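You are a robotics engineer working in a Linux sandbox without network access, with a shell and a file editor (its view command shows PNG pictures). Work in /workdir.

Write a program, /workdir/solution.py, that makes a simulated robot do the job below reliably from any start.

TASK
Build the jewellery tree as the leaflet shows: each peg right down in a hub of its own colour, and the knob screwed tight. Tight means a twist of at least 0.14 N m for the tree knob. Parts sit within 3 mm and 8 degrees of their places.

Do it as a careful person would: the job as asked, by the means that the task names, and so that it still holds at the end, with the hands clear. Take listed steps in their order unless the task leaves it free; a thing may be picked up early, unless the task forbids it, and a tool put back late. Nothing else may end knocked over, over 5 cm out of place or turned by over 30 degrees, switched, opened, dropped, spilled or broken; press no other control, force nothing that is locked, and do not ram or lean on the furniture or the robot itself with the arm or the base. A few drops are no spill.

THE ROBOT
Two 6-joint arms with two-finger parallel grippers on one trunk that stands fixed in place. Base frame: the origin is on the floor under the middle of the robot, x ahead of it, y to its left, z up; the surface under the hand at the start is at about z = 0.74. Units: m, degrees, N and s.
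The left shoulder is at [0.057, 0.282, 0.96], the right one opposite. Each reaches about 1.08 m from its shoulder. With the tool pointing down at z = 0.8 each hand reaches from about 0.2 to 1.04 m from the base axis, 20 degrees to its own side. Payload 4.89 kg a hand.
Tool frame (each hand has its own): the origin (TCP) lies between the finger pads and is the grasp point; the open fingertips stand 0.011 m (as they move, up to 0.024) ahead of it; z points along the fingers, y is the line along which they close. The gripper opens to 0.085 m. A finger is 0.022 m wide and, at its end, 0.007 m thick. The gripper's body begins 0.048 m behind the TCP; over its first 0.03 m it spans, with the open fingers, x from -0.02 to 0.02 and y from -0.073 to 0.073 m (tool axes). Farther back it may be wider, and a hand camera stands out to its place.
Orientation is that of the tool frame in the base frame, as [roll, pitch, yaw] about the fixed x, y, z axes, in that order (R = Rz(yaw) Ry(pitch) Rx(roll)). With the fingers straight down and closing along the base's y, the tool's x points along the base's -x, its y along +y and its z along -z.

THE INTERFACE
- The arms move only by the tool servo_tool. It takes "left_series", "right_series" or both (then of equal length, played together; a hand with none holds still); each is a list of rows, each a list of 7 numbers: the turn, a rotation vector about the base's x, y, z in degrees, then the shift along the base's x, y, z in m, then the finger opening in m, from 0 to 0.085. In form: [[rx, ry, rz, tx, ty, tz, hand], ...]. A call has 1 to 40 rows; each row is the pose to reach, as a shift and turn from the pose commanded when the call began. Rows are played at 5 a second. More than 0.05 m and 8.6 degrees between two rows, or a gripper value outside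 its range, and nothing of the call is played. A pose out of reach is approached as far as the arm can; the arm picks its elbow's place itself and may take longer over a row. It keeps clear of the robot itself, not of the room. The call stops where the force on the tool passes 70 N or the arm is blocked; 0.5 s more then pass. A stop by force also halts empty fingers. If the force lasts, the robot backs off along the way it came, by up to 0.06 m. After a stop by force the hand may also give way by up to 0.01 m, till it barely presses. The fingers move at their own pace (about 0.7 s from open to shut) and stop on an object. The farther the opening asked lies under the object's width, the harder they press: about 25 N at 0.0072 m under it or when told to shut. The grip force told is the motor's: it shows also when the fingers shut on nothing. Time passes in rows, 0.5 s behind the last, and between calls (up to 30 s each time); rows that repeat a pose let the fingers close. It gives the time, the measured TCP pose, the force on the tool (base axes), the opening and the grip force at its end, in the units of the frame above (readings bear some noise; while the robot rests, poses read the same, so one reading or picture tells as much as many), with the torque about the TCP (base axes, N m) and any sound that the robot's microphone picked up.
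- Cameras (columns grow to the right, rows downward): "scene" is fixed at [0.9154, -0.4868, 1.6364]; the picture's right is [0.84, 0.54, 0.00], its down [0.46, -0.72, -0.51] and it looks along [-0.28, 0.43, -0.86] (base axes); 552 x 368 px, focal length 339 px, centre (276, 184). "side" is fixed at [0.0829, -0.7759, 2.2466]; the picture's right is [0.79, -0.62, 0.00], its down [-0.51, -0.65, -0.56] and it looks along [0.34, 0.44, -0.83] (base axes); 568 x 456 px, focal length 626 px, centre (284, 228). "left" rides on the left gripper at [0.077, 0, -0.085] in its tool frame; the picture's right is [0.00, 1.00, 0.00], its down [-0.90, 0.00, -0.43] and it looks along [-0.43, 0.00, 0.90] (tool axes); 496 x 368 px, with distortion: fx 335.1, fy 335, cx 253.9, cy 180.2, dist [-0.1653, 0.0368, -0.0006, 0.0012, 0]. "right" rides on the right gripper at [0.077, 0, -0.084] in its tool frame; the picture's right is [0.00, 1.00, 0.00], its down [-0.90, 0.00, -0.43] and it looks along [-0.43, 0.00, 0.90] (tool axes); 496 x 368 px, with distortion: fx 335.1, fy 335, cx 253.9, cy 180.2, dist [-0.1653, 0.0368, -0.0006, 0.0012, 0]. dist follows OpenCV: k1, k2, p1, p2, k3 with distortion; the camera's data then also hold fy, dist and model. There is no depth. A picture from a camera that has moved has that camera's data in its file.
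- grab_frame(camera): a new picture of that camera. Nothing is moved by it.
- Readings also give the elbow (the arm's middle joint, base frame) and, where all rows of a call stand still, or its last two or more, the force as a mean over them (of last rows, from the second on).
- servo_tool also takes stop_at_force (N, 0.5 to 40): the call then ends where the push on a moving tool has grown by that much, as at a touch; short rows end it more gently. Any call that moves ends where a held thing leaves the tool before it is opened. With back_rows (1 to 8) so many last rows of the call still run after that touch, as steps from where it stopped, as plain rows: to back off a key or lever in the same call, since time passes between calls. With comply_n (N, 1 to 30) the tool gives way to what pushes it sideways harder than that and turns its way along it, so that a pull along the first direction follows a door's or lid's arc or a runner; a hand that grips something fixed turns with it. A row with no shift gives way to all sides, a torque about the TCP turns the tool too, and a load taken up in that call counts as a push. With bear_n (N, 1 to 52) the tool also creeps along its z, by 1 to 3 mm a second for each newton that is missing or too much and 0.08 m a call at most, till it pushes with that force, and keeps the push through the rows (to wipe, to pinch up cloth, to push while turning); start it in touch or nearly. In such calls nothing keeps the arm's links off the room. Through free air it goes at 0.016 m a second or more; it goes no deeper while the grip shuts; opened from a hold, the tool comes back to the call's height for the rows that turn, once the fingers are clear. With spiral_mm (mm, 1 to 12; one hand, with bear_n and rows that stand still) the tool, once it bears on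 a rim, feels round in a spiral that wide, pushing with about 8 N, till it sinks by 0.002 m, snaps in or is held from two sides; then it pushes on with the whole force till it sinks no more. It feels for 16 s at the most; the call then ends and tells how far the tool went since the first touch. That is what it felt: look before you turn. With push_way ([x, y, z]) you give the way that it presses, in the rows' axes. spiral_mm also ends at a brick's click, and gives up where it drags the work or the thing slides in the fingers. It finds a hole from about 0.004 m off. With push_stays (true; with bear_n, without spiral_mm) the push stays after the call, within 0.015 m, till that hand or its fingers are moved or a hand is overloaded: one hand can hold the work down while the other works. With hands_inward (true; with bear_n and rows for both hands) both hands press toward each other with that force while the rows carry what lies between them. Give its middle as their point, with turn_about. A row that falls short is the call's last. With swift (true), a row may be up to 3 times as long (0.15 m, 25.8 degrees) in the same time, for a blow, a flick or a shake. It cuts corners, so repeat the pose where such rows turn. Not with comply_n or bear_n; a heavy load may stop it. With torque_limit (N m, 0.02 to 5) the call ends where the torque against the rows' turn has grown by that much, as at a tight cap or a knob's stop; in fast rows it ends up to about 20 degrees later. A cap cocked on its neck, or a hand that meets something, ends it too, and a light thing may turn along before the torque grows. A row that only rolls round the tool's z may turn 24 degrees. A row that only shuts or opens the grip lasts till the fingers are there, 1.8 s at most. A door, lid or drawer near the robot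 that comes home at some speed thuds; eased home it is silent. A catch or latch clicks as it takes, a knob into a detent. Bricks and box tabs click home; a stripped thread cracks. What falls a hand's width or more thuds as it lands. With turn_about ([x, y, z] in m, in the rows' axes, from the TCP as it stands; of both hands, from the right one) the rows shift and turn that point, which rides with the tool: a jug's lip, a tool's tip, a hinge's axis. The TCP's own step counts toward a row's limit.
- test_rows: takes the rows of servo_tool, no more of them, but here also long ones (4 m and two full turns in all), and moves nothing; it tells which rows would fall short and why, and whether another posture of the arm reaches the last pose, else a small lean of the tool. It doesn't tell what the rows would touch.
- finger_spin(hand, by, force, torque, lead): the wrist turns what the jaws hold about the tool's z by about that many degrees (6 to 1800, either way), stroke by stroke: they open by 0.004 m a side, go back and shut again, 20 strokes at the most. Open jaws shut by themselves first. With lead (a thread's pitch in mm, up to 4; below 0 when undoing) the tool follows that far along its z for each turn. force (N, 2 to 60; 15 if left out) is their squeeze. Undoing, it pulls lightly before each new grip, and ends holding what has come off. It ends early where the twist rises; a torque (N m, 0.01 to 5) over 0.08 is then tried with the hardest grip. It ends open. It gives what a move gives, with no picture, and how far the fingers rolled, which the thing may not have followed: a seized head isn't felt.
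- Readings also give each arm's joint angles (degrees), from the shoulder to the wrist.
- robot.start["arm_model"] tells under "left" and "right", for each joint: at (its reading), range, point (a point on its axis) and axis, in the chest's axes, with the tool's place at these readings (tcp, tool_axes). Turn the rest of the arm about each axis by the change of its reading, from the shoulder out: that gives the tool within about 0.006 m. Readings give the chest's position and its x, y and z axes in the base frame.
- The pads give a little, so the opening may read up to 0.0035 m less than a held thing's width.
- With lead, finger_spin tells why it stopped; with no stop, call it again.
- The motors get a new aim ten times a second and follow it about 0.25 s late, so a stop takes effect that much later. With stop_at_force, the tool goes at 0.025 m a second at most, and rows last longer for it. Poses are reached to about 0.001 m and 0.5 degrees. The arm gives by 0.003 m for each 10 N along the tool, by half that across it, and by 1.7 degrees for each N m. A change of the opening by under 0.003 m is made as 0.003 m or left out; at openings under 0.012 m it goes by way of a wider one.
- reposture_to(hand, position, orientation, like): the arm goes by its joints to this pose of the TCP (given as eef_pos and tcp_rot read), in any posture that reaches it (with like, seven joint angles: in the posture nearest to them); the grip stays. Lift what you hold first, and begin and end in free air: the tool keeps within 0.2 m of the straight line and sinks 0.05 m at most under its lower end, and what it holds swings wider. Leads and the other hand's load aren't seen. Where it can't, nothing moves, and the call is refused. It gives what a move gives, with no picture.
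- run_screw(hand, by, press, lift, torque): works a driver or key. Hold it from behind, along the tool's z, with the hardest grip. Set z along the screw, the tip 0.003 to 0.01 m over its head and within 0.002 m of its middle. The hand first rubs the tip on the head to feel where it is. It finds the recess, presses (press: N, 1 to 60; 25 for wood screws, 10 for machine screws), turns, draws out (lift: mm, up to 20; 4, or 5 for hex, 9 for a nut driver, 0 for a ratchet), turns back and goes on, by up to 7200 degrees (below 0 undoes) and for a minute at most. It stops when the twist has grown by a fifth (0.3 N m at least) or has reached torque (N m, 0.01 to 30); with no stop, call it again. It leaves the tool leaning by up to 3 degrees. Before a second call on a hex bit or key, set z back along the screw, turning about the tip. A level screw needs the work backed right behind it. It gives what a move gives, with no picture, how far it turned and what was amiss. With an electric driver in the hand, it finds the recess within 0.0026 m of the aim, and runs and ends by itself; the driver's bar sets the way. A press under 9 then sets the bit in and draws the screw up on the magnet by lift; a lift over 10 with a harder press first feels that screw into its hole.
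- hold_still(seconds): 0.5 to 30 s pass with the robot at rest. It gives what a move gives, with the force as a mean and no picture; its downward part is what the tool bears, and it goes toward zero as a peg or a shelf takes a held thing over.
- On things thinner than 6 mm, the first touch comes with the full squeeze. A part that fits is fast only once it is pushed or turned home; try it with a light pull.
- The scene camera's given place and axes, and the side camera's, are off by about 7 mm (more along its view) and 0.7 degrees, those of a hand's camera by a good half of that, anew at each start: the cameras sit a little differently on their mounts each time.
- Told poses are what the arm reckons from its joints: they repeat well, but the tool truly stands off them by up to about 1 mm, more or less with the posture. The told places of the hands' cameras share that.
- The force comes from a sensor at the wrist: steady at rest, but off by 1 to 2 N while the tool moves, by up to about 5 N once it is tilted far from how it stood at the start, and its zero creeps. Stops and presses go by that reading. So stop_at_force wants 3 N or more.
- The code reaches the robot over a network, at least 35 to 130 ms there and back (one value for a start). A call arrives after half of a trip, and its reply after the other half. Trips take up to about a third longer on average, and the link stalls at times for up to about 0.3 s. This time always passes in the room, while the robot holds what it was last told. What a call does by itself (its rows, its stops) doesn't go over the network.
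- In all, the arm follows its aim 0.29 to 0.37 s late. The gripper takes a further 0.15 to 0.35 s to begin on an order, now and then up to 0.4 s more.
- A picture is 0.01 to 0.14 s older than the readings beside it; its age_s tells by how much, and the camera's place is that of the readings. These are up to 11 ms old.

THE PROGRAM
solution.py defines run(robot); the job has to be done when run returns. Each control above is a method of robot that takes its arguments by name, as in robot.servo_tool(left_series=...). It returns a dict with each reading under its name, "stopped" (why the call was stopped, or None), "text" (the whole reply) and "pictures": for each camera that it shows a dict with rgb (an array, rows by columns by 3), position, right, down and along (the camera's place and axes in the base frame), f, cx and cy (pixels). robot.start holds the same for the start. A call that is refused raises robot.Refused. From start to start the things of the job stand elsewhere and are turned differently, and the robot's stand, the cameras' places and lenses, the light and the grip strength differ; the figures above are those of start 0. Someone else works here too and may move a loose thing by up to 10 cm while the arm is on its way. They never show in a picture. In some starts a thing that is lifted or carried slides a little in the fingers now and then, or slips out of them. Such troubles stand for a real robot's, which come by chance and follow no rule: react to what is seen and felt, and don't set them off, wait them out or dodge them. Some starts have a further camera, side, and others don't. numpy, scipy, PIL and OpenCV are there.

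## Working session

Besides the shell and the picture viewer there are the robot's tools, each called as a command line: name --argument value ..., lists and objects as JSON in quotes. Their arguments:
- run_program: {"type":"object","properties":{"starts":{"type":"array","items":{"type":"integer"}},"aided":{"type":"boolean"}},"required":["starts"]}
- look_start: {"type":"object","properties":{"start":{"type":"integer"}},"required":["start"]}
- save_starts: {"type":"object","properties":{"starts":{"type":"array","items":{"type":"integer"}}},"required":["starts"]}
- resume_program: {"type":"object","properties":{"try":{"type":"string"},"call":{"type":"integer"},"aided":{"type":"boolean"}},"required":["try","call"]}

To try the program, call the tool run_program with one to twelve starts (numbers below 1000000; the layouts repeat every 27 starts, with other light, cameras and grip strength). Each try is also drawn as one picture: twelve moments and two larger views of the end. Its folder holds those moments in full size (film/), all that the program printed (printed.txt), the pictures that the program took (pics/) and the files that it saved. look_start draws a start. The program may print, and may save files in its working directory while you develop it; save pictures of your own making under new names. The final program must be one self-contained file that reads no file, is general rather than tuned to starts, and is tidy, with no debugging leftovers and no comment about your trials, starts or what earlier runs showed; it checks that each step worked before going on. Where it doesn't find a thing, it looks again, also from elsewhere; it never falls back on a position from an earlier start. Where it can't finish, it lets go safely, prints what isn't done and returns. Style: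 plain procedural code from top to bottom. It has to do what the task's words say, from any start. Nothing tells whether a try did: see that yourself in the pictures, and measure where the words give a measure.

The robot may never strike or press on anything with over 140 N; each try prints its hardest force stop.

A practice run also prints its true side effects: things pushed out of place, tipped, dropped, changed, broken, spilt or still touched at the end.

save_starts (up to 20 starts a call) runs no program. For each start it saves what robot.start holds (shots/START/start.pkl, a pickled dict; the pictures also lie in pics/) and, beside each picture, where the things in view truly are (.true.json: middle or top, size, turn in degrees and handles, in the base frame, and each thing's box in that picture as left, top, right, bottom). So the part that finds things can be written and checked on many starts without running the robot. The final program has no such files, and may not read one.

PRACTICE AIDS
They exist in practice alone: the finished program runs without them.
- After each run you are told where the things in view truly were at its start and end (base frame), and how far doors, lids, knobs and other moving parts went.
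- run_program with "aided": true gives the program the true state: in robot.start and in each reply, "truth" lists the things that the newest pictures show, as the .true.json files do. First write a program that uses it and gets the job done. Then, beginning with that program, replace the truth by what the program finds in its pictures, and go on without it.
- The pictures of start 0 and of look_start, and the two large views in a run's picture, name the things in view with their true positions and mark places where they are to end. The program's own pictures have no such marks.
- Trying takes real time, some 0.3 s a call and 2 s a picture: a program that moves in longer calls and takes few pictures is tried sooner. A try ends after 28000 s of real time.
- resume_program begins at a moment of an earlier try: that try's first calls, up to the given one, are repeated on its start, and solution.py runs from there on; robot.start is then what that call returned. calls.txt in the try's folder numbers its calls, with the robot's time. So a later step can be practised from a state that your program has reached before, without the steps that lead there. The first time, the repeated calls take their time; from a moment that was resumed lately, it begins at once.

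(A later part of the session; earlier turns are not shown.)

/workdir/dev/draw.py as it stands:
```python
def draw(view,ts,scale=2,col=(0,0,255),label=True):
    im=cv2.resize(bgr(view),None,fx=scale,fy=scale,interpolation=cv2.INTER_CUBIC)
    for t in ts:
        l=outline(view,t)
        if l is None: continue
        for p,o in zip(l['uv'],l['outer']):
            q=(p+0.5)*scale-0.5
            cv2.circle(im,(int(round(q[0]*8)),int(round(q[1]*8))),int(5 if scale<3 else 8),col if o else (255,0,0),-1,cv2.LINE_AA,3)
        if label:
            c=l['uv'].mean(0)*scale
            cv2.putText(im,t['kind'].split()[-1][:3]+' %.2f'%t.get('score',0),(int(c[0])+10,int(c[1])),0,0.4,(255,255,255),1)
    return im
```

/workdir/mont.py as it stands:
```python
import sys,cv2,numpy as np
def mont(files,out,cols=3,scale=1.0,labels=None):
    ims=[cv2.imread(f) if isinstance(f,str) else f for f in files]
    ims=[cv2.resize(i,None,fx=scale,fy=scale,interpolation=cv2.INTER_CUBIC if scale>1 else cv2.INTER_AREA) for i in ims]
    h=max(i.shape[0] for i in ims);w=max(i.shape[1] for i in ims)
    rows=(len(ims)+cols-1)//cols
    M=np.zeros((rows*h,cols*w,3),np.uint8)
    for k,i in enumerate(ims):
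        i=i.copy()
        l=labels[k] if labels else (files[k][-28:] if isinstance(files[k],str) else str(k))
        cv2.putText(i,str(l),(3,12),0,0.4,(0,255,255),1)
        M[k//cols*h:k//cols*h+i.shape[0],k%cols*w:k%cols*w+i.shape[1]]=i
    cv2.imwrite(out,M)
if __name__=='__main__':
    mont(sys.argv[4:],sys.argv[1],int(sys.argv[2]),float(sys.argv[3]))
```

```bash
cd /workdir && cat src/p7* src/p8*
```

```text
# ---------------------------------------------------------------- looking

CAMERA, CAMERA_DIP = np.array([0.077, 0.0, -0.085]), 25.5       # in the tool frame
OVERVIEWS = ((0.58, -0.38, 0, -15), (0.76, -0.33, 0, -2), (0.74, -0.15, 0, 22), (0.8, -0.04, -70, -10), (0.58, -0.22, 80, -15))
OVERVIEW_SHIFTS = ((0, 0), (0.05, 0.07), (-0.06, -0.08))
KNOWN_PLACE = np.diag([0.003, 0.003, 0.0005, 0.2, 0.2, 4])
GOOD_FIT = 0.65


def viewpoint(target, R, away):
    """The tool pose with these axes whose camera has the target in the middle of its picture."""
    return frame(R, target - R @ (CAMERA + away * turn(Y, -CAMERA_DIP) @ Z))


def overviews(shift):
    """Pictures of the whole table from high above it."""
    views = []
    for hand, (x, y, yaw, pitch) in itertools.product(HANDS, OVERVIEWS):
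        R = pointing(yaw, pitch)
        pose = mirrored(hand, frame(R, (*(np.add((x, y), shift) - (R @ CAMERA)[:2]), 1.085)))
        arms[hand]['opening'] = OPEN
        if clearance(hand, joints_for(hand, pose), OPEN)[0] > 0.005:
            travel(hand, pose)
            views.append(take_view(hand))
    return views


def first_survey():
    """Calibrates the cameras and finds the leaflet, the racks and all parts."""
    views = []
    for shift in OVERVIEW_SHIFTS:
        things.clear()
        furniture[:] = [block((0.75, 0, 0.87), (0.35, 0.6, 0.145))]         # whatever may stand on the table
        views += overviews(shift)
        furniture.clear()
        calibrate(views)
        things.append(leaflet_guess(views))
        for kind in KIT:
            find(views, kind)
            if family(kind) == 'peg':
                place_rack(kind.split()[0])
        if not any(map(missing, KIT)):
            fit(views, [t for t in things if t['kind'] in KIT], ON_TABLE, (3, 2, 2), calibrate=True)
            the('foot')['place'] = 'tree'
            spread = np.concatenate([apply(t['pose'], shape_beads(t['kind'])[:, :3]) for t in things if t['kind'] != 'leaflet'])
            link['worktop'] = cv2.convexHull(np.float32(spread[:, :2]))
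            return
    raise Trouble('not found: ' + ', '.join(filter(missing, KIT)))


def survey():
    """Finds the tree, what is on it and the loose parts anew."""
    views = []
    for shift in OVERVIEW_SHIFTS:
        views += overviews(shift)
        if not find_foot(views):
            continue
        look_at_tree()
        for thing in [t for t in things if t['place'] == 'table' and t['kind'] in KIT]:
            fit(views, [thing], KNOWN_PLACE, (4, 2.5, 2))
            if rate(views, thing) < GOOD_FIT:
                forget(thing)
        if next_part() and family(next_part()) != 'peg' and missing(next_part()):
            find_on_rod(views, next_part())
        for kind in filter(missing, KIT):
            find(views, kind, anywhere=True)
        for colour in TIERS:
            place_rack(colour)
        note('survey', [(t['kind'], t['score'], middle(t), t['pose'][2, 2], 'propped' in t) for t in things if 'view' in t and t['view'] is not None and any(t['view'] is v for v in views)], list(filter(missing, KIT)), view=views)
        if not any(map(missing, KIT)):
            return


def find_on_rod(views, kind):
    """Takes note of a part that has slid down the rod to its place by itself."""
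    part = dict(kind=kind, place='tree', pose=seat_for(kind, 0, 0, the('foot')['pose']))
    fit(views, [part], np.diag([0.001, 0.001, 0.001, 0.2, 0.2, 2]), (3, 2, 2))
    note('on rod', kind, agreement(views, part), evidence(views, part))
    if agreement(views, part)[0] > GOOD_FIT:
        things.append(part)


def move_tree(part, seen):
    """Moves the whole tree so that this part of it stands as seen. A hub turns with its pegs."""
    before = part['pose']
    level = frame(turn(Z, bearing(seen[:3, 0])), (*seen[:2, 3], before[2, 3]))
    for thing in [t for t in things if t['place'] == 'tree']:
        rides = thing is part or part['kind'] in ('foot', thing['kind'].split()[0] + ' hub')
        thing['pose'] = level @ inverse(before) @ thing['pose'] if rides else shifted(thing['pose'], (level - before)[:3, 3])


def measure_tree(views, part):
    """Measures the foot or a hub from close by. Tells whether it shows near where it was."""
    before = part['pose']
    slack = np.diag([0.005, 0.005, 0.001, 0.1, 0.1, 0.2] if part['kind'] == 'foot' else [0.005, 0.005, 0.001, 0.5, 0.5, 4])
    fit(views, [part], slack, (14, 9, 6, 4, 2.5, 2))
    seen, centre, score = part['pose'], middle(part), evidence(views, part)[1]
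    note('tree', part['kind'], (seen - before)[:3, 3] * 1000, turn_of(seen[:3, :3] @ before[:3, :3].T), score, view=views, show=[part])
    part['pose'] = before
    if score > GOOD_FIT:
        move_tree(part, frame(seen[:3, :3], centre))
        if part['kind'] != 'foot':
            part['pose'] = seen
    return score > GOOD_FIT


def find_foot(views):
    """Measures the foot where it was, or else wherever the views show it. Tells whether they do."""
    foot = the('foot')
    before = foot['pose']
    if measure_tree(views, foot):
        return True
    for guess in foot_guess(views):
        move_tree(foot, frame(before[:3, :3], guess['pose'][:3, 3]))
        if measure_tree(views, foot):
            return True
    move_tree(foot, before)
    return False


def view_from_above(height, upright):
    """A picture straight down the rod, if it can be with this bearing along the picture's columns."""
    top, yaws = apply(the('foot')['pose'], (0, 0, ROD_TOP)), np.arange(-180, 180, 15)
    poses = np.array([viewpoint(top, pointing(upright + yaw, -CAMERA_DIP), height) for yaw in yaws])
    costs = {hand: strain(hand, poses[:, None], OPEN) + 0.3 * (hand != link['busy']) + 2 * np.sin(np.radians(yaws)) ** 2 for hand in HANDS}
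    hand = min(HANDS, key=lambda h: costs[h].min())
    arms[hand]['opening'] = OPEN
    travel(hand, poses[costs[hand].argmin()])
    return take_view(hand)


def measure_square(view):
    """The rod's square end tells where its top is and how the tree is turned."""
    foot, trials = the('foot'), []
    for spin in (-30, 0, 30):
        square = dict(kind='square', pose=foot['pose'] @ frame(turn(Z, spin), ROD_SHOULDER * Z))
        for reaches in ((6, 4, 2), (2, 2, 2)):
            fit([view], [square], np.diag([0.002, 0.002, 0.001, 0.1, 0.1, 15]), reaches)
        trials.append((agreement([view], square)[0], square['pose']))
    score, seen = max(trials, key=lambda trial: trial[0])
    spin = (bearing(seen[:3, 0]) - bearing(foot['pose'][:3, 0]) + 45) % 90 - 45
    note('square', score, seen[:2, 3], spin, bearing(seen[:3, 0]))
    if score > 0.8:
        move_tree(foot, frame(turn(Z, spin) @ foot['pose'][:3, :3], seen[:3, 3]))


def measure_socket(views, hub, slot):
    """The peg that the views show in a socket, with how far it stands proud; None where there is none."""
    colour = hub['kind'].split()[0]
    mouth, trials = hub['pose'] @ socket(colour, slot), []
    slack = np.zeros((6, 5))
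    slack[:3, :3], slack[3:, 3:] = mouth[:3, :3] * (0.0006, 0.0006, 0.002), mouth[:3, :2]
    for proud in np.arange(0, SOCKET_DEPTH, 0.003):
        peg = dict(kind=colour + ' peg', place='tree', slot=slot, pose=mouth @ frame(p=(proud - SOCKET_DEPTH) * Z))
        fit(views, [peg], slack, (6, 4, 2.5, 2))
        trials.append({**peg, 'proud': (inverse(mouth) @ peg['pose'])[2, 3] + SOCKET_DEPTH})
    peg = max(trials, key=lambda t: evidence(views, t)[0])
    note('socket', colour, slot, peg['proud'] * 1000, agreement(views, peg), evidence(views, peg), turn_of((inverse(mouth) @ peg['pose'])[:3, :3]))
    return peg if agreement(views, peg)[0] > 0.5 else None


def top_hub():
    return next((hub for colour in TIERS[::-1] for hub in fitted(colour + ' hub')), None)


def look_at_tree():
    """Measures the rod from above, and sees which sockets of the topmost hub have their pegs."""
    foot, hub = the('foot'), top_hub()
    colour = hub and hub['kind'].split()[0]
    height = 0.17 if colour == 'yellow' else 0.14
    for attempt in range(4):
        upright, before = bearing(foot['pose'][:3, 0]) + SOCKET_BEARING.get(colour, 0), foot['pose']
        view = view_from_above(height + 0.02 * attempt, upright)
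        if find_foot([view]):
            measure_square(view)
            if norm((foot['pose'] - before)[:3, 3]) < 0.008:
                break
    else:
        raise Trouble('the foot is not to be seen')
    if hub and not fitted('knob'):
        views = [view, view_from_above(height, bearing(foot['pose'][:3, 0]) + SOCKET_BEARING[colour] + 90)]
        if not measure_tree(views, hub):
            raise Trouble(f'the {hub["kind"]} is not to be seen on the rod')
        forget(*fitted(colour + ' peg'))
        things.extend(filter(None, [measure_socket(views, hub, slot) for slot in range(4)]))
        note('tier', view=views, show=fitted(colour + ' peg'))


def measure_held(views, hand):
    """Measures how the part really sits in the fingers, working in the tool's frame. Gives how far it has slid."""
    held = arms[hand]['held']
    views = [{**view, 'told': inverse(view['tool']) @ view['told'], 'tool': np.eye(4)} for view in views]
    held['pose'] = before = held['in hand']
    slack = np.c_[np.diag([0.002, 0.001, 0.002, 0.5, 3, 0.5]), np.r_[0, 0, 0, 2 * before[:3, 2]]]
    score = fit_well(views, held, slack)
    note('held', held['kind'], (held['pose'] - before)[:3, 3] * 1000, turn_of(held['pose'][:3, :3] @ before[:3, :3].T), score, view=views, show=[held])
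    held['in hand'] = held['pose'] if score > GOOD_FIT else before
    held['pose'] = arms[hand]['pose'] @ held['in hand']
    if score <= GOOD_FIT:
        raise Trouble(f'the {held["kind"]} sits askew in the fingers')
    return norm((held['in hand'] - before)[:3, 3]) + 0.08 * norm((held['in hand'] - before)[:3, 2])


def still_there(view, thing):
    """Refits a loose thing, and with a peg the rack under it. Where it has gone, searches the picture for it."""
    before, centre = thing['pose'], middle(thing)
    score = fit_well([view], thing, KNOWN_PLACE)
    note('look', thing['kind'], (thing['pose'] - before)[:3, 3] * 1000, turn_of(thing['pose'][:3, :3] @ before[:3, :3].T), score, view=view, show=[thing])
    if score < GOOD_FIT:
        forget(thing)
        find([view], thing['kind'])
        return False
    for rack in [t for t in things if family(t['kind']) == 'rack']:
        load = [t for t in things if t['place'] == 'table' and (np.abs(apply(inverse(rack['pose']), middle(t))[:2]) < (0.02, 0.08)).all()]
        if racked(thing) and any(t is thing for t in load):
            for rider in [t for t in load if t is not thing]:
                rider['pose'] = shifted(rider['pose'], (middle(thing) - centre) * (1, 1, 0))
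    return norm(middle(thing) - centre) < 0.008


# ---------------------------------------------------------------- choosing grips and places

LOOSE_GAP = dict(foot=0.04, dish=0.044, spacer=0.04, hub=0.072, peg=0.026, knob=0.046)
HOVER, FOOT_LIFT = 0.075, 0.055

# A grip: the fingers' tilt from the part's axis, whether the camera is toward the part's upper end, how far the
# fingertips reach past the axis and their height along it (on a peg, from its middle), and a cost.
# A cost of None marks a grip that is only good for shifting the part to a handier place.
GRIPS = dict(
    foot=[(48, False, 0.008, 0.195, 0), (36, False, 0.008, 0.215, 0.3), (62, False, 0.008, 0.195, 0.3)],
    dish=[(45, False, 0.008, 0.017, 0), (36, False, 0.008, 0.0155, 0.3), (20, False, 0.004, 0.013, None), (0, False, 0, 0.01, None),
          (30, True, 0.006, 0.015, None)],
    spacer=[(45, False, 0.008, 0.018, 0), (36, False, 0.008, 0.018, 0.3), (52, False, 0.007, 0.023, 0.4), (45, False, 0, 0.015, 0.8),
            (0, False, 0, 0.014, None), (20, False, 0.004, 0.016, None), (35, True, 0.007, 0.018, None), (90, False, 0.007, 0.02, None)],
    hub=[(45, False, 0.008, 0.022, 0), (36, False, 0.008, 0.02, 0.3), (52, False, 0.007, 0.023, 0.4),
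         (0, False, 0, 0.014, None), (20, False, 0.004, 0.017, None), (35, True, 0.007, 0.02, None), (90, False, 0.01, 0.017, None),
         (135, False, 0.008, 0.017, None), (135, True, 0.008, 0.017, None), (180, False, 0, 0.024, None)],
    knob=[(0, False, 0, 0.004, 0), (25, False, 0.004, 0.008, None), (45, False, 0.003, 0.011, None), (40, True, 0.003, 0.011, None)],
    peg=[(48, True, 0.0006, -0.007, 0), (41, True, -0.0005, -0.005, 0.25), (57, True, 0.002, -0.0055, 0.2),
         (66, True, 0.002, -0.003, 0.5), (76, True, 0.0025, -0.002, 0.8), (90, True, 0.004, 0, 1.2),
         *[(tilt, flip, reach, along, None) for flip in (True, False)
           for tilt, reach, along in ((90, 0.007, 0), (90, 0.004, 0), (70, 0.004, -0.005), (115, 0.003, 0.006), (120, -0.0013, 0.006))]])


def grip_pose(kind, grip, spin=None):
    """The tool's pose in the part's frame, with the fingers coming from the bearing spin."""
    tilt, flip, reach, height, _ = grip
    spin = spins(kind)[0] if spin is None else spin
    R = pointing(spin, tilt) @ turn(Z, 180 * flip)
    height += bounds(kind)[0][2] * (family(kind) == 'peg')
    return frame(R, reach * heading(spin) + height * Z - fingertip(WIDTH[family(kind)]) * R[:, 2])


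def spins(kind, pose=np.eye(4)):
    """The bearings about a part's axis from which it may be taken."""
    if family(kind) in ('hub', 'foot'):
        return np.arange(0, 360, 90) + SOCKET_BEARING.get(kind.split()[0], 45) - 45
    if abs(pose[2, 2]) > 0.7:
        return np.arange(0, 360, 15)
    return bearing(-pose[2, :3]) + np.array([0, -5, 5, -10, 10, -17, 17, -30, 30])


def backed(tool, by):
    """A pose drawn back from a grip, partly along the fingers and partly upward."""
    return shifted(tool, by * unit(Z - tool[..., :3, 2]))


def strain(hand, ways, gap, load=None, skip=()):
    """A cost for each series of poses: high near other things and near the joints' limits, infinite beyond."""
    joints = joints_for(hand, ways).reshape(len(ways), -1, 6)
    joints[~(np.ptp(joints, axis=1) < 120).all(1)] = np.nan
    room = clearance(hand, joints, gap, load, skip).reshape(len(ways), -1)
    margin = np.minimum(joints - JOINT_LOW, JOINT_HIGH - joints).min(1)
    cost = (0.004 / (room.clip(0) + 0.001)).mean(1) + ((1 - margin / 25).clip(0) ** 2).sum(1)
    return np.where(room.min(1) > 0.0008, cost, np.inf)


def best_take(hand, thing, grip):
    """The cheapest way to use a grip on a thing where it lies: cost, the thing's pose, the tool's pose in it."""
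    kind, poses = thing['kind'], [thing['pose']]
    if kind == 'spacer':
        poses.append(thing['pose'] @ frame(turn(Y, 180), HEIGHT[kind] * Z))
    options = [(pose, grip_pose(kind, grip, spin)) for pose in poses for spin in spins(kind, pose)]
    tools = np.array([pose @ own for pose, own in options])
    ways = np.stack([backed(tools, by) for by in (0, 0.012, 0.035, HOVER)] + [shifted(tools, 0.04 * Z)], 1)
    cost = strain(hand, ways, LOOSE_GAP[family(kind)], skip=[thing] if kind == 'dish' else [])      # the dish is hollow
    cost += 0.6 * np.abs(tools[:, 2, 1]) + 0.1 * np.abs(tools[:, 1, 1] - 1)
    closed = np.flatnonzero(np.isfinite(cost))
    cost[closed[clearance(hand, joints_for(hand, tools[closed]), WIDTH[family(kind)], skip=[thing]) < 0.0008]] = np.inf
    return (cost.min(), *options[cost.argmin()])


def stack_top():
    return sum(HEIGHT.get(family(t['kind']), 0) for t in things if t['place'] == 'tree')


def seat_for(kind, slot, spin, anchor):
    """Where a part is to end. The anchor is the pose of its hub for a peg, else that of the foot."""
    if family(kind) == 'peg':
        return anchor @ socket(kind.split()[0], slot) @ frame(turn(Z, spin), -SOCKET_DEPTH * Z)
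    return anchor @ frame(turn(Z, spin), stack_top() * Z)


def anchor_for(kind):
    return the(kind.split()[0] + ' hub' if family(kind) == 'peg' else 'foot')


def entrance(kind, seat):
    """The shift from a part's seat back to where it is just clear of the socket or the rod."""
    return (SOCKET_DEPTH + 0.003) * seat[:3, 2] if family(kind) == 'peg' else (TABLE + ROD_TOP + 0.004 - seat[2, 3]) * Z


def sighting_poses(kind, tool):
    """Poses beside the entrance from which the camera sees past the fingers."""
    aside, up = (0.06, 0.05) if family(kind) in ('peg', 'knob') else (0.03, 0.025)
    return [shifted(tool, up * Z + side * aside * tool[:3, 1]) for side in (-1, 1)]


def best_seat(hand, kind, in_hand, avoid=()):
    """The cheapest way to bring a part that sits so in the hand to its place: cost, socket and spin."""
    anchor = anchor_for(kind)['pose']
    if family(kind) == 'peg':
        taken_slots = [t['slot'] for t in things if t['kind'] == kind and t['place'] == 'tree']
        level = bearing(-inverse(in_hand)[:3, 2] * (-1, -1, 0))
        options = [(slot, roll - level) for slot in range(4) if slot not in taken_slots for roll in (0, -12, 12, -25, 25, -40, 40, -55, 55)]
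    else:
        options = [(0, spin) for spin in range(0, 360, 90 if family(kind) == 'hub' else 15)]
    ways = []
    for slot, spin in options:
        seat = seat_for(kind, slot, spin, anchor)
        tool, way = seat @ inverse(in_hand), entrance(kind, seat)
        ways.append([*(shifted(tool, f * way) for f in (0, 0.2, 0.5, 1)), *sighting_poses(kind, shifted(tool, way)),
                     backed(tool, 0.03), backed(tool, HOVER)])
    ways = np.array(ways)
    cost = strain(hand, ways, LOOSE_GAP[family(kind)]) + 0.5 * np.abs(ways[:, 0, 2, 1])
    cost += [1.5 * sum(slot == s and abs((spin - a + 180) % 360 - 180) < 8 for s, a in avoid) for slot, spin in options]
    return (cost.min(), *options[cost.argmin()])


def useful_grips(kind):
    """The hands and grips with which a part can be brought to its place, the cheapest first."""
    found = [(grip[4] + best_seat(hand, kind, inverse(grip_pose(kind, grip)))[0], hand, grip)
             for hand in HANDS for grip in GRIPS[family(kind)] if grip[4] is not None]
    return sorted([f for f in found if f[0] < np.inf], key=lambda f: f[0])


def best_fetch(candidates, useful):
    """The cheapest take of one of these things with one of the useful grips: hand, thing, its pose, the tool's in it."""
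    best = (np.inf, None)
    for cost, hand, grip in useful:
        for thing in candidates if cost < best[0] else ():
            extra, pose, own = best_take(hand, thing, grip)
            best = min(best, (cost + extra, (hand, thing, pose, own)), key=lambda b: b[0])
    return best[1]


def free_spots(skip):
    """Spots on the table between the things, with their distances to the nearest thing other than skip."""
    spots = GRID[::10, ::10].reshape(-1, 2)
    spots = spots[[cv2.pointPolygonTest(link['worktop'], (float(x), float(y)), True) > -0.001 for x, y in spots]]
    others = np.concatenate([apply(t['pose'], shape_beads(t['kind'])[::3, :3]) for t in things if t is not skip and t['place'] not in HANDS])
    return spots, cKDTree(others[:, :2]).query(spots)[0]


def resting_places(thing):
    """Poses in which a part could be put down: a peg in a free notch of a rack, anything on a free spot."""
    kind, places = thing['kind'], []
    if family(kind) == 'peg':
        pegs = [middle(t) for t in things if family(t['kind']) == 'peg']
        for rack, y in itertools.product([t for t in things if family(t['kind']) == 'rack'], RACK_NOTCHES):
            place = rack['pose'] @ frame(turn(Y, 90), (-PEG_LENGTH[kind.split()[0]] / 2, y, RACK_HEIGHT))
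            fits = 0.44 * PEG_LENGTH[rack['kind'].split()[0]] + 0.035 < PEG_LENGTH[kind.split()[0]]
            if fits and min(norm(apply(rack['pose'], (0, y, RACK_HEIGHT)) - p) for p in pegs) > 0.025:
                places.append(place)
    spots, room = free_spots(thing)
    worth = np.minimum(room, 0.13) - 0.12 * norm(spots - middle(thing)[:2], axis=1) - 0.3 * (spots[:, 0] - 0.72).clip(0)
    ways = [T for T, _ in rests(kind) if T[2, 2] > -0.5][family(kind) == 'peg':]
    for _ in range(5):
        spot = spots[worth.argmax()]
        worth[norm(spots - spot, axis=1) < 0.07] = -np.inf
        for T in ways:
            yaws = (0, 45) if T[2, 2] > 0.9 else (0, -45, 45, -90, 90, 180)
            centred = shifted(T, -apply(T, bounds(kind)[0]) * (1, 1, 0))
            places += [frame(turn(Z, yaw), (*spot, 0)) @ centred for yaw in yaws]
    return places


def best_shift(thing, places, useful=None):
    """How to take a thing and where to put it so that a useful grip can follow: the take, and the new pose."""
    takes = [(*best_take(hand, thing, grip), hand, grip) for hand in HANDS for grip in GRIPS[family(thing['kind'])]]
    takes = sorted([t for t in takes if t[0] < np.inf], key=lambda t: t[0])
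    here = thing['pose']
    try:
        for thing['pose'] in places if takes else ():
            if useful is None or best_fetch([thing], useful):
                for _, pose, own, hand, grip in takes:
                    cost, there, own_there = best_take(hand, thing, grip)
                    if cost < np.inf:
                        return (hand, thing, pose, own), there @ own_there @ inverse(own)
    finally:
        thing['pose'] = here
    return None


def building_sites():
    """Poses for the foot that both arms reach and that leave room around it; none where it stands well."""
    foot = the('foot')
    spots, room = free_spots(foot)
    spots = np.r_[[foot['pose'][:2, 3]], spots]
    others = np.concatenate([apply(t['pose'], shape_beads(t['kind'])[::3, :3]) for t in things if t is not foot])
    room = np.r_[cKDTree(others[:, :2]).query(spots[0])[0], room]
    far = np.hypot(spots[:, 0] - SHOULDER[0], np.abs(spots[:, 1]) - SHOULDER[1])
    worth = np.minimum(room, 0.13) - 1.0 * (far - 0.78).clip(0) - 0.03 * norm(spots - spots[0], axis=1)
    worth[0] += 0.03
    worth[1:][(room[1:] < FOOT_RADIUS + 0.012) | (spots[1:, 0] < link['worktop'][..., 0].min() + 0.04)] = -np.inf
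    order = [k for k in np.argsort(-worth)[:8] if worth[k] > worth[0]]
    return [frame(foot['pose'][:3, :3], (*spots[k], TABLE)) for k in order]


def best_foot_move():
    """The hand, its pose in the foot's frame and the site for moving the foot; None where it can stay."""
    foot = the('foot')
    here = foot['pose']
    for site in building_sites():
        options = []
        for hand, grip, spin, swing in itertools.product(HANDS, GRIPS['foot'], spins('foot'), (0, -20, 20)):
            own, there = grip_pose('foot', grip, spin), site @ frame(turn(Z, swing))
            ends = [backed(T @ own, by) for T in (here, there) for by in (0, HOVER)]
            carry = shifted(np.r_[[here @ own], between(here @ own, there @ own, 5)], FOOT_LIFT * Z)
            cost = strain(hand, np.array([[*ends, *carry]]), LOOSE_GAP['foot'], skip=[foot])[0]
            options.append((cost + grip[4] + 0.01 * abs(swing), hand, own, there))
        cost, *move = min(options, key=lambda option: option[0])
        if cost < np.inf:
            return move
    return None
```

```bash
cd /workdir && cat src/p9a* src/p9b* dev/note.py dev/dry.py dev/see.py
```

```text
# ---------------------------------------------------------------- handling parts

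SIDE_STIFFNESS = 5000.0         # N/m, of the arm
THREAD_STOPS = (0.01, 0.015, 0.02, 0.03, 0.08, 0.16)     # under the rod's top


def rest_force(hand):
    play(hand, [arms[hand]['pose']] * 3)
    return arms[hand]['force']


def let_go(hand, place, pose):
    """Opens the fingers on a part that now rests so, and draws the hand back."""
    part, arms[hand]['held'] = arms[hand]['held'], None
    part.update(place=place, pose=pose)
    set_fingers(hand, LOOSE_GAP[family(part['kind'])])
    glide(hand, backed(arms[hand]['pose'], HOVER), 0.012)


def pick(hand, thing, pose, own):
    """Takes a thing off the table, unless a last look shows that it has been moved."""
    arm, sort = arms[hand], family(thing['kind'])
    thing['pose'] = pose
    arm['opening'] = LOOSE_GAP[sort]
    travel(hand, backed(pose @ own, HOVER))
    if not still_there(take_view(hand), thing):
        return False
    tool = thing['pose'] @ own
    glide(hand, backed(tool, 0.03), 0.015)
    blocked = glide(hand, tool, 0.005, stop_at_force=6)
    if not blocked:
        settle_at(hand, tool, 0.0008)
        off = inverse(arm['pose']) @ tool
        set_fingers(hand, link.get('shut', 0.0))
    note('grip', thing['kind'], hand, blocked, arm['gap'], arm['force'], arm['squeeze'], link.get('shut'), own[:3, 3] * 1000, own[:3, 2])
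    if blocked or abs(arm['gap'] - WIDTH[sort]) > 0.004:
        set_fingers(hand, LOOSE_GAP[sort])
        glide(hand, backed(tool, HOVER))
        raise Trouble(f'no good grip on the {thing["kind"]}')
    thing.update({'place': hand, 'in hand': nudge(np.r_[off[:3, 3] * (1, 0, 1), turn_of(off[:3, :3]) * Y]) @ inverse(own)})
    arm['held'] = thing
    glide(hand, shifted(tool, 0.04 * Z), 0.008)
    return True


def put_down(hand, pose):
    part = arms[hand]['held']
    tool = pose @ inverse(part['in hand'])
    travel(hand, shifted(tool, 0.04 * Z))
    glide(hand, shifted(tool, 0.008 * Z), rest=2)
    glide(hand, shifted(tool, -0.002 * Z), 0.001, stop_at_force=4)
    note('put', part['kind'], (arms[hand]['pose'] - tool)[:3, 3] * 1000, arms[hand]['force'])
    let_go(hand, 'table', pose)


def fetch(kind):
    """Takes a part so that it can be brought to its place, shifting it first if need be. Gives the hand."""
    for _ in range(8):
        if not loose(kind):
            survey()
        useful = useful_grips(kind)
        take = best_fetch(loose(kind), useful)
        if take:
            if pick(*take):
                return take[0]
            continue
        take, place = next(filter(None, (best_shift(t, resting_places(t), useful) for t in loose(kind))), (None, None))
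        if not take:
            break
        if pick(*take):
            put_down(take[0], place)
    raise Trouble(f'no {kind} can be taken')


def move_foot(hand, own, site):
    """Carries the foot upright by its rod, just over the parts."""
    foot = the('foot')
    set_fingers(hand, LOOSE_GAP['foot'])
    travel(hand, backed(foot['pose'] @ own, HOVER))
    views = [take_view(hand)]
    tool = foot['pose'] @ own
    glide(hand, backed(tool, 0.03), 0.015)
    if glide(hand, tool, 0.005, stop_at_force=4):
        glide(hand, backed(tool, HOVER))
        raise Trouble('the hand met the rod')
    set_fingers(hand, 0.0)
    foot.update({'place': hand, 'in hand': inverse(own)})
    arms[hand]['held'] = foot
    glide(hand, shifted(tool, FOOT_LIFT * Z), 0.006, rest=1)
    glide(hand, shifted(site @ own, FOOT_LIFT * Z), 0.01, rest=2)
    glide(hand, shifted(site @ own, 0.01 * Z), 0.006, rest=2)
    glide(hand, shifted(site @ own, -0.005 * Z), 0.001, stop_at_force=8)
    note('foot down', (arms[hand]['pose'] - site @ own)[:3, 3] * 1000, arms[hand]['force'])
    let_go(hand, 'tree', site)


def line_up(hand):
    """Measures the held part and its seat from two sides, then brings it to the entrance. Gives socket and seat."""
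    part = arms[hand]['held']
    kind, anchor = part['kind'], anchor_for(part['kind'])
    cost, slot, spin = best_seat(hand, kind, part['in hand'])
    if cost == np.inf:
        raise Trouble(f'the {kind} cannot reach its place as it is held')

    def entry():
        seat = seat_for(kind, slot, spin, anchor['pose'])
        return shifted(seat @ inverse(part['in hand']), entrance(kind, seat)), seat

    views = []
    for pose in sorted(sighting_poses(kind, entry()[0]), key=lambda T: norm((T - arms[hand]['pose'])[:3, 3])):
        travel(hand, pose)
        views.append(take_view(hand))
    measure_held(views[::-1], hand)
    measure_tree(views, the('yellow hub') if kind == 'knob' else anchor)
    tool, seat = entry()
    travel(hand, shifted(tool, 0.012 * seat[:3, 2]))
    settle_at(hand, tool, 0.0004)
    note('entry', kind, hand, slot, spin, cost, view=take_view(hand), show=[part, anchor])
    return slot, seat


def thread(hand):
    """Lowers the held part down the rod onto the stack, giving way to the rod's push from the side."""
    arm, part = arms[hand], arms[hand]['held']
    _, seat = line_up(hand)
    entry, zero = arm['pose'], rest_force(hand)
    tool, drop = seat @ inverse(part['in hand']), TABLE + ROD_TOP - seat[2, 3]
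    for depth in [d for d in THREAD_STOPS if d < drop - 0.008] + [drop - 0.005]:
        stuck = glide(hand, shifted(tool, (drop - depth) * Z), 0.005, rest=2, stop_at_force=10)
        push = (rest_force(hand) if stuck else arm['force']) - zero
        note('thread', depth, stuck, (arm['pose'] - tool)[:3, 3] * 1000, push)
        if stuck:
            glide(hand, shifted(arm['pose'], (entry - arm['pose'])[2, 3] * Z + 0.01 * Z), 0.005)
            raise Trouble(f'the {part["kind"]} caught on the rod')
        tool[:2, 3] = arm['pose'][:2, 3] + push[:2] / SIDE_STIFFNESS
    landed = glide(hand, shifted(tool, -0.005 * Z), 0.001, stop_at_force=5)
    note('landed', landed, (arm['pose'] - tool)[:3, 3] * 1000, arm['force'] - zero)
    let_go(hand, 'tree', seat)


def relieve(hand, zero):
    """Gives way until the tool bears next to nothing."""
    for _ in range(6):
        push = arms[hand]['force'] - zero
        if norm(push) < 1.5:
            return
        play(hand, [shifted(arms[hand]['pose'], push / 3500)] * 4)


def press(hand):
    """Pushes the held peg down its socket."""
    arm, peg = arms[hand], arms[hand]['held']
    slot, seat = line_up(hand)
    zero, tool, inward = rest_force(hand), seat @ inverse(peg['in hand']), -seat[:3, 2]
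    mouth = shifted(tool, -SOCKET_DEPTH * inward)
    across = np.c_[unit(np.cross(Z, inward)), unit(np.cross(inward, np.cross(Z, inward))), -inward]
    depth, log = -0.002, []
    for _ in range(40):
        play(hand, [shifted(mouth, (depth + (0.0015 if depth < 0.003 else 0.0025)) * inward)] * 3)
        depth, push = (arm['pose'] - mouth)[:3, 3] @ inward, (arm['force'] - zero) @ across
        log.append('%.1f:%.0f,%.0f,%.1f' % (depth * 1000, *push) + tilt())
        if depth > SOCKET_DEPTH + 0.005 or norm(push) > 26:
            break
    note('press', ' '.join(log), view=take_view(hand), show=[peg])
    relieve(hand, zero)
    note('relieved', (arm['pose'] - tool)[:3, 3] @ across * 1000, (arm['force'] - zero) @ across)
    peg['slot'] = slot
    let_go(hand, 'tree', seat)
    views = []
    for pose in sighting_poses(peg['kind'], shifted(tool, entrance(peg['kind'], seat))):
        travel(hand, pose)
        views.append(take_view(hand))
    measure_tree(views, anchor_for(peg['kind']))
    measure_peg(views, peg)


def screw(hand):
    """Sets the held knob on the stud and turns it tight."""
    arm, knob = arms[hand], arms[hand]['held']
    _, seat = line_up(hand)
    tool = seat @ inverse(knob['in hand'])
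    glide(hand, tool, 0.001, stop_at_force=4)
    note('knob touch', (arm['pose'] - tool)[:3, 3] * 1000, arm['force'], view=take_view(hand), show=[knob])
    arm['held'] = None
    knob.update(place='tree', pose=seat)
    for _ in range(5):
        reply = link['robot'].finger_spin(hand=hand, by=1800, force=15, torque=0.2, lead=1.25)
        take_readings(reply)
        note('spin', (arm['pose'] - tool)[:3, 3] * 1000, arm['force'], arm['gap'], {k: v for k, v in reply.items() if not k.startswith(('left', 'right', 'chest', 'truth', 'text'))}, view=take_view(hand), show=[knob])
        if reply['stopped']:
            break
    set_fingers(hand, LOOSE_GAP['knob'])
    glide(hand, backed(arm['pose'], HOVER), 0.012)


# ---------------------------------------------------------------- the job

STEPS = ['dish'] + [kind for c in TIERS for kind in ['spacer', c + ' hub'] + 4 * [c + ' peg']] + ['knob']


def site_foot():
    measure_rod()
    move = best_foot_move()
    if move:
        move_foot(*move)
        measure_rod()


def add_part(kind):
    hand = next((h for h in HANDS if arms[h]['held']), None) or fetch(kind)
    dict(peg=press, knob=screw).get(family(kind), thread)(hand)


def run(robot):
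    link.update(robot=robot, busy='left')
    for hand in HANDS:
        arms[hand] = {'hand': hand, 'held': None, 'opening': OPEN, 'mount error': np.zeros(6)}
    take_readings(robot.start)
    for hand in HANDS:
        glide(hand, shifted(arms[hand]['pose'], (1.11 - arms[hand]['pose'][2, 3]) * Z), 0.03)
    first_survey()
    note('things', save=True)
    site_foot()
    for kind in STEPS:
        note('step', kind, save=True)
        for attempt in range(4):
            try:
                if kind == 'spacer' and stack_top() > 0.06 and not any(arms[h]['held'] for h in HANDS):
                    measure_rod()
                add_part(kind)
                break
            except Trouble as trouble:
                print(trouble)
        else:
            break
    for hand in HANDS:
        travel(hand, PARKED[hand])


import pickle as _pk
np.set_printoptions(precision=2,suppress=True,linewidth=250)
_N=[0]
def _fmt(a):
    if isinstance(a,(float,np.floating)): return '%.4g'%a
    if isinstance(a,(list,tuple)): return '('+' '.join(_fmt(x) for x in a)+')'
    if isinstance(a,np.ndarray): return '['+' '.join(_fmt(round(float(x),2 if np.abs(a).max()>1.3 else 4)) for x in a.ravel())+']'
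    return str(a)
def _bare(t): return {k:v for k,v in t.items() if k!='view'}
def note(*a,view=None,show=(),save=False):
    tag=''
    if view is not None or save:
        _N[0]+=1; tag='#%03d'%_N[0]
        views=[] if view is None else view if isinstance(view,list) else [view]
        state=dict(things=[_bare(t) for t in things],show=[i for s in show for i,t in enumerate(things) if t is s],link={k:v for k,v in link.items() if k!='robot'},
                   arms={h:{k:(v if k!='held' else None) for k,v in arms[h].items()} for h in HANDS},
                   views=[{k:v for k,v in w.items() if k not in('rgb','planes')} for w in views])
        _pk.dump(state,open('n%03d.pkl'%_N[0],'wb'))
    with open('log.txt','a') as f: f.write(' '.join(_fmt(x) for x in a)+' '+tag+'\n')
_mv=make_view
def make_view(hand,picture):
    v=_mv(hand,picture); v['png']=cv2.imencode('.png',np.asarray(picture['rgb'],np.uint8))[1]; return v
_tr=take_readings
def take_readings(reply):
    _tr(reply); link['calls']=link.get('calls',0)+1; link['time']=reply.get('time_s')
_ti=Trouble.__init__
def _init(self,m): _ti(self,m); note('TROUBLE',m,link.get('time'),save=True)
Trouble.__init__=_init
exec(open('dev/load.py').read())
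np.set_printoptions(precision=3,suppress=True,linewidth=200)
def note(*a,**k): pass
stat={}
def play(hand,poses,opening=None,**limits):
    arm=arms[hand]; poses=list(poses)
    if opening is not None: arm['opening']=opening; arm['gap']=opening if opening else stat['w']
    q=joints_for(hand,poses)
    if np.isnan(q).any(): print('   UNREACHABLE',hand); raise Trouble('unreachable')
    arm['pose'],arm['joints'],arm['force']=poses[-1],q[-1],np.zeros(3); stat['rows']=stat.get('rows',0)+len(poses)
    if arm['held']: arm['held']['pose']=arm['pose']@arm['held']['in hand']
    return False
def take_view(h): return None
def still_there(v,t): stat['w']=WIDTH[family(t['kind'])]; return True
def measure_held(*a): pass
def measure_tree(*a): pass
def measure_peg(*a): pass
def measure_rod():
    foot=the('foot'); top = apply(foot['pose'], (0, 0, ROD_TOP))
    poses = np.array([viewpoint(top, pointing(yaw, -CAMERA_DIP), 0.14) for yaw in range(-180, 180, 30)])
    costs = {hand: strain(hand, poses[:, None], arms[hand]['gap']) + 0.3 * (hand != link['busy']) for hand in HANDS}
    hand = min(HANDS, key=lambda h: costs[h].min())
    travel(hand, poses[costs[hand].argmin()]); stat['w']=0.01
def screw(hand):
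    _,seat=line_up(hand); let_go(hand,'tree',seat)
_pd=put_down
def put_down(h,p): out.append('S'); _pd(h,p)
_pk=pick
def pick(h,t,p,own): stat['g']=round(math.degrees(math.acos(-own[2,2]))); return _pk(h,t,p,own)
_bs=best_seat
def best_seat(*a,**k):
    r=_bs(*a,**k); stat['c']=r[0]; return r
for s in ([int(a) for a in sys.argv[1:]] or sorted(int(f.split('/')[-1][:-4]) for f in glob.glob('tmp/things/*.pkl'))):
    reset(); link['busy']='left'; stat.clear(); t0=time.time(); out=[]
    things[:]=pickle.load(open(f'tmp/things/{s}.pkl','rb'))[0]
    the('foot')['place']='tree'
    spread = np.concatenate([apply(t['pose'], shape_beads(t['kind'])[:, :3]) for t in things if t['kind'] != 'leaflet'])
    link['worktop'] = cv2.convexHull(np.float32(spread[:, :2]))
    p0=the('foot')['pose'][:2,3]
    try:
        site_foot()
        for kind in STEPS:
            add_part(kind); out.append((kind[0]+'%d'%stat['g'] if 'peg' in kind else kind.split()[-1][:2])+link['busy'][0].upper()+('%.1f'%stat['c'] if stat['c']>0.6 else ''))
    except Trouble as e: out.append('TROUBLE '+str(e))
    print(s,p0,the('foot')['pose'][:2,3],'%.0fs'%(time.time()-t0),stat['rows'],' '.join(out),flush=True)
exec(open('/workdir/dev/load.py').read())
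# see.py run n1 n2 ... [-s scale] [-c crop] [-a]
a=sys.argv[1:]; opt=lambda k,d:(float(a.pop(a.index(k)+1)),a.remove(k))[0] if k in a else d
scale,size,cols=opt('-s',1),int(opt('-c',0)),int(opt('-n',3)); every='-a' in a and not a.remove('-a'); ims=[]
for n in a[1:]:
    run=a[0]
    if ':' in n: run,n=n.split(':')
    views,show=load_note(run,int(n))
    for v in views:
        ts=[t for t in things if t['kind'] in KIT] if every else show
        if size: im=crop(v,show,size,int(scale),**({'at':show[0]['pose'][:3,3]} if 'peg' in show[0]['kind'] else {}))
        else: im=draw(v,ts,scale,label=False)
        cv2.putText(im,n,(3,14),0,0.5,(255,255,255),1); ims.append(im)
while len(ims)%cols and len(ims)>cols: ims.append(ims[0]*0)
cv2.imwrite('/workdir/tmp/a.png',np.vstack([np.hstack(ims[i:i+cols]) for i in range(0,len(ims),cols)]))
```

```bash
cd /workdir && ls; ls runs* tries* 2>/dev/null | tail -40; cat dev/load.py; cat dev/e16.py
```

```text
build.sh
dev
mont.py
pics
runs
shots
solution.py
src
start0
tmp
016_start0
017_start0
018_start0
019_start1
019_start2
019_start3
020_start0
020_start11
020_start12
020_start13
020_start16
020_start19
020_start22
020_start24
020_start4
020_start5
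020_start6
020_start8
021_start1
021_start2
021_start3
021_start7
021_start9
022_start2
023_start2
024_start1
024_start16
024_start4
024_start7
024_start8
025_start10
025_start14
025_start15
025_start17
025_start18
025_start20
025_start21
025_start23
025_start25
025_start26
import glob,pickle,sys,json,time
sys.path.insert(0,'/workdir')
from mont import mont
for f in sorted(glob.glob('/workdir/src/p*.py')): exec(compile(open(f).read(),f,'exec'))
def reset():
    things.clear(); furniture.clear()
    for h in HANDS: arms[h]={'hand':h,'held':None,'opening':OPEN,'gap':OPEN,'mount error':np.zeros(6),'pose':PARKED[h],'joints':joints_for(h,PARKED[h])[0]}
def load_survey(s):
    reset(); out=[]
    for v in pickle.load(open(glob.glob(f'/workdir/runs/02*_start{s}/survey.pkl')[0],'rb')):
        arms[v['hand']]['pose']=v['tool']; out.append(make_view(v['hand'],v['pic'])); arms[v['hand']]['pose']=PARKED[v['hand']]
    return out
def truth(s):
    T={}
    for f in glob.glob(f'/workdir/shots/{s%27}/pics/*.true.json'):
        for t in json.load(open(f))['things']: T[(t['name'],*t['centre'])]=t
    return list(T.values())
STARTS=sorted(int(d.split('start')[1].split('/')[0]) for d in glob.glob('/workdir/runs/02*/survey.pkl'))
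def bgr(v): return np.ascontiguousarray(v['rgb'][:,:,::-1]).astype(np.uint8)
exec(open('/workdir/dev/draw.py').read())
def load_shot(run,name,hand,rname=None):
    d=pickle.load(open(f'/workdir/runs/{run}/{name}.pkl','rb')); pic=d['pictures'][hand]
    import os
    if os.path.exists(f'/workdir/runs/{run}/{name}_r.pkl'):
        r=pickle.load(open(f'/workdir/runs/{run}/{name}_r.pkl','rb'))
        arms[hand]['pose']=frame(Rotation.from_euler('xyz',r[hand+'_tcp_rot'],degrees=True).as_matrix(),r[hand+'_eef_pos']); arms[hand]['gap']=r[hand+'_finger_gap']
    v=make_view(hand,pic); v['truth']=d.get('truth'); arms[hand]['pose']=PARKED[hand]
    return v
def crop(view,ts,size=60,scale=4,**k):
    im=draw(view,ts,scale,label=False); c=project(view,middle(ts[0]) if 'at' not in k else k['at'])*scale
    return cv2.getRectSubPix(im,(2*size*scale,2*size*scale),(float(c[0]),float(c[1])))
np.set_printoptions(precision=3,suppress=True,linewidth=200)
def note(*a,**k): pass
def rundir(r): return glob.glob(f'/workdir/runs/{r}')[0] if '*' in r or '_' in r else glob.glob(f'/workdir/runs/{r}_*')[0]
def load_note(r,n):
    reset(); d=pickle.load(open(f'{rundir(r)}/n{n:03d}.pkl','rb'))
    things[:]=d['things']; link.update(d['link'])
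    for h in HANDS:
        arms[h].update(d['arms'][h]); arms[h]['held']=next((t for t in things if t['place']==h),None)
    views=[]
    for w in d['views']:
        v=make_view(w['hand'],dict(rgb=cv2.imdecode(w['png'],1),right=X,down=Y,along=Z,position=X,f=1,cx=0,cy=0)); v.update(w); views.append(v)
    return views,[things[i] for i in d['show']]
def run(robot):
    link.update(robot=robot, busy='left')
    for hand in HANDS:
        arms[hand] = {'hand': hand, 'held': None, 'opening': OPEN, 'mount error': np.zeros(6)}
    take_readings(robot.start)
    for hand in HANDS:
        glide(hand, shifted(arms[hand]['pose'], (1.11 - arms[hand]['pose'][2, 3]) * Z), 0.03)
    import time; t=time.process_time()
    first_survey()
    note('things', link['time'], time.process_time()-t, sorted(round(t.get('score',1),2) for t in things)[:4], save=True)
```

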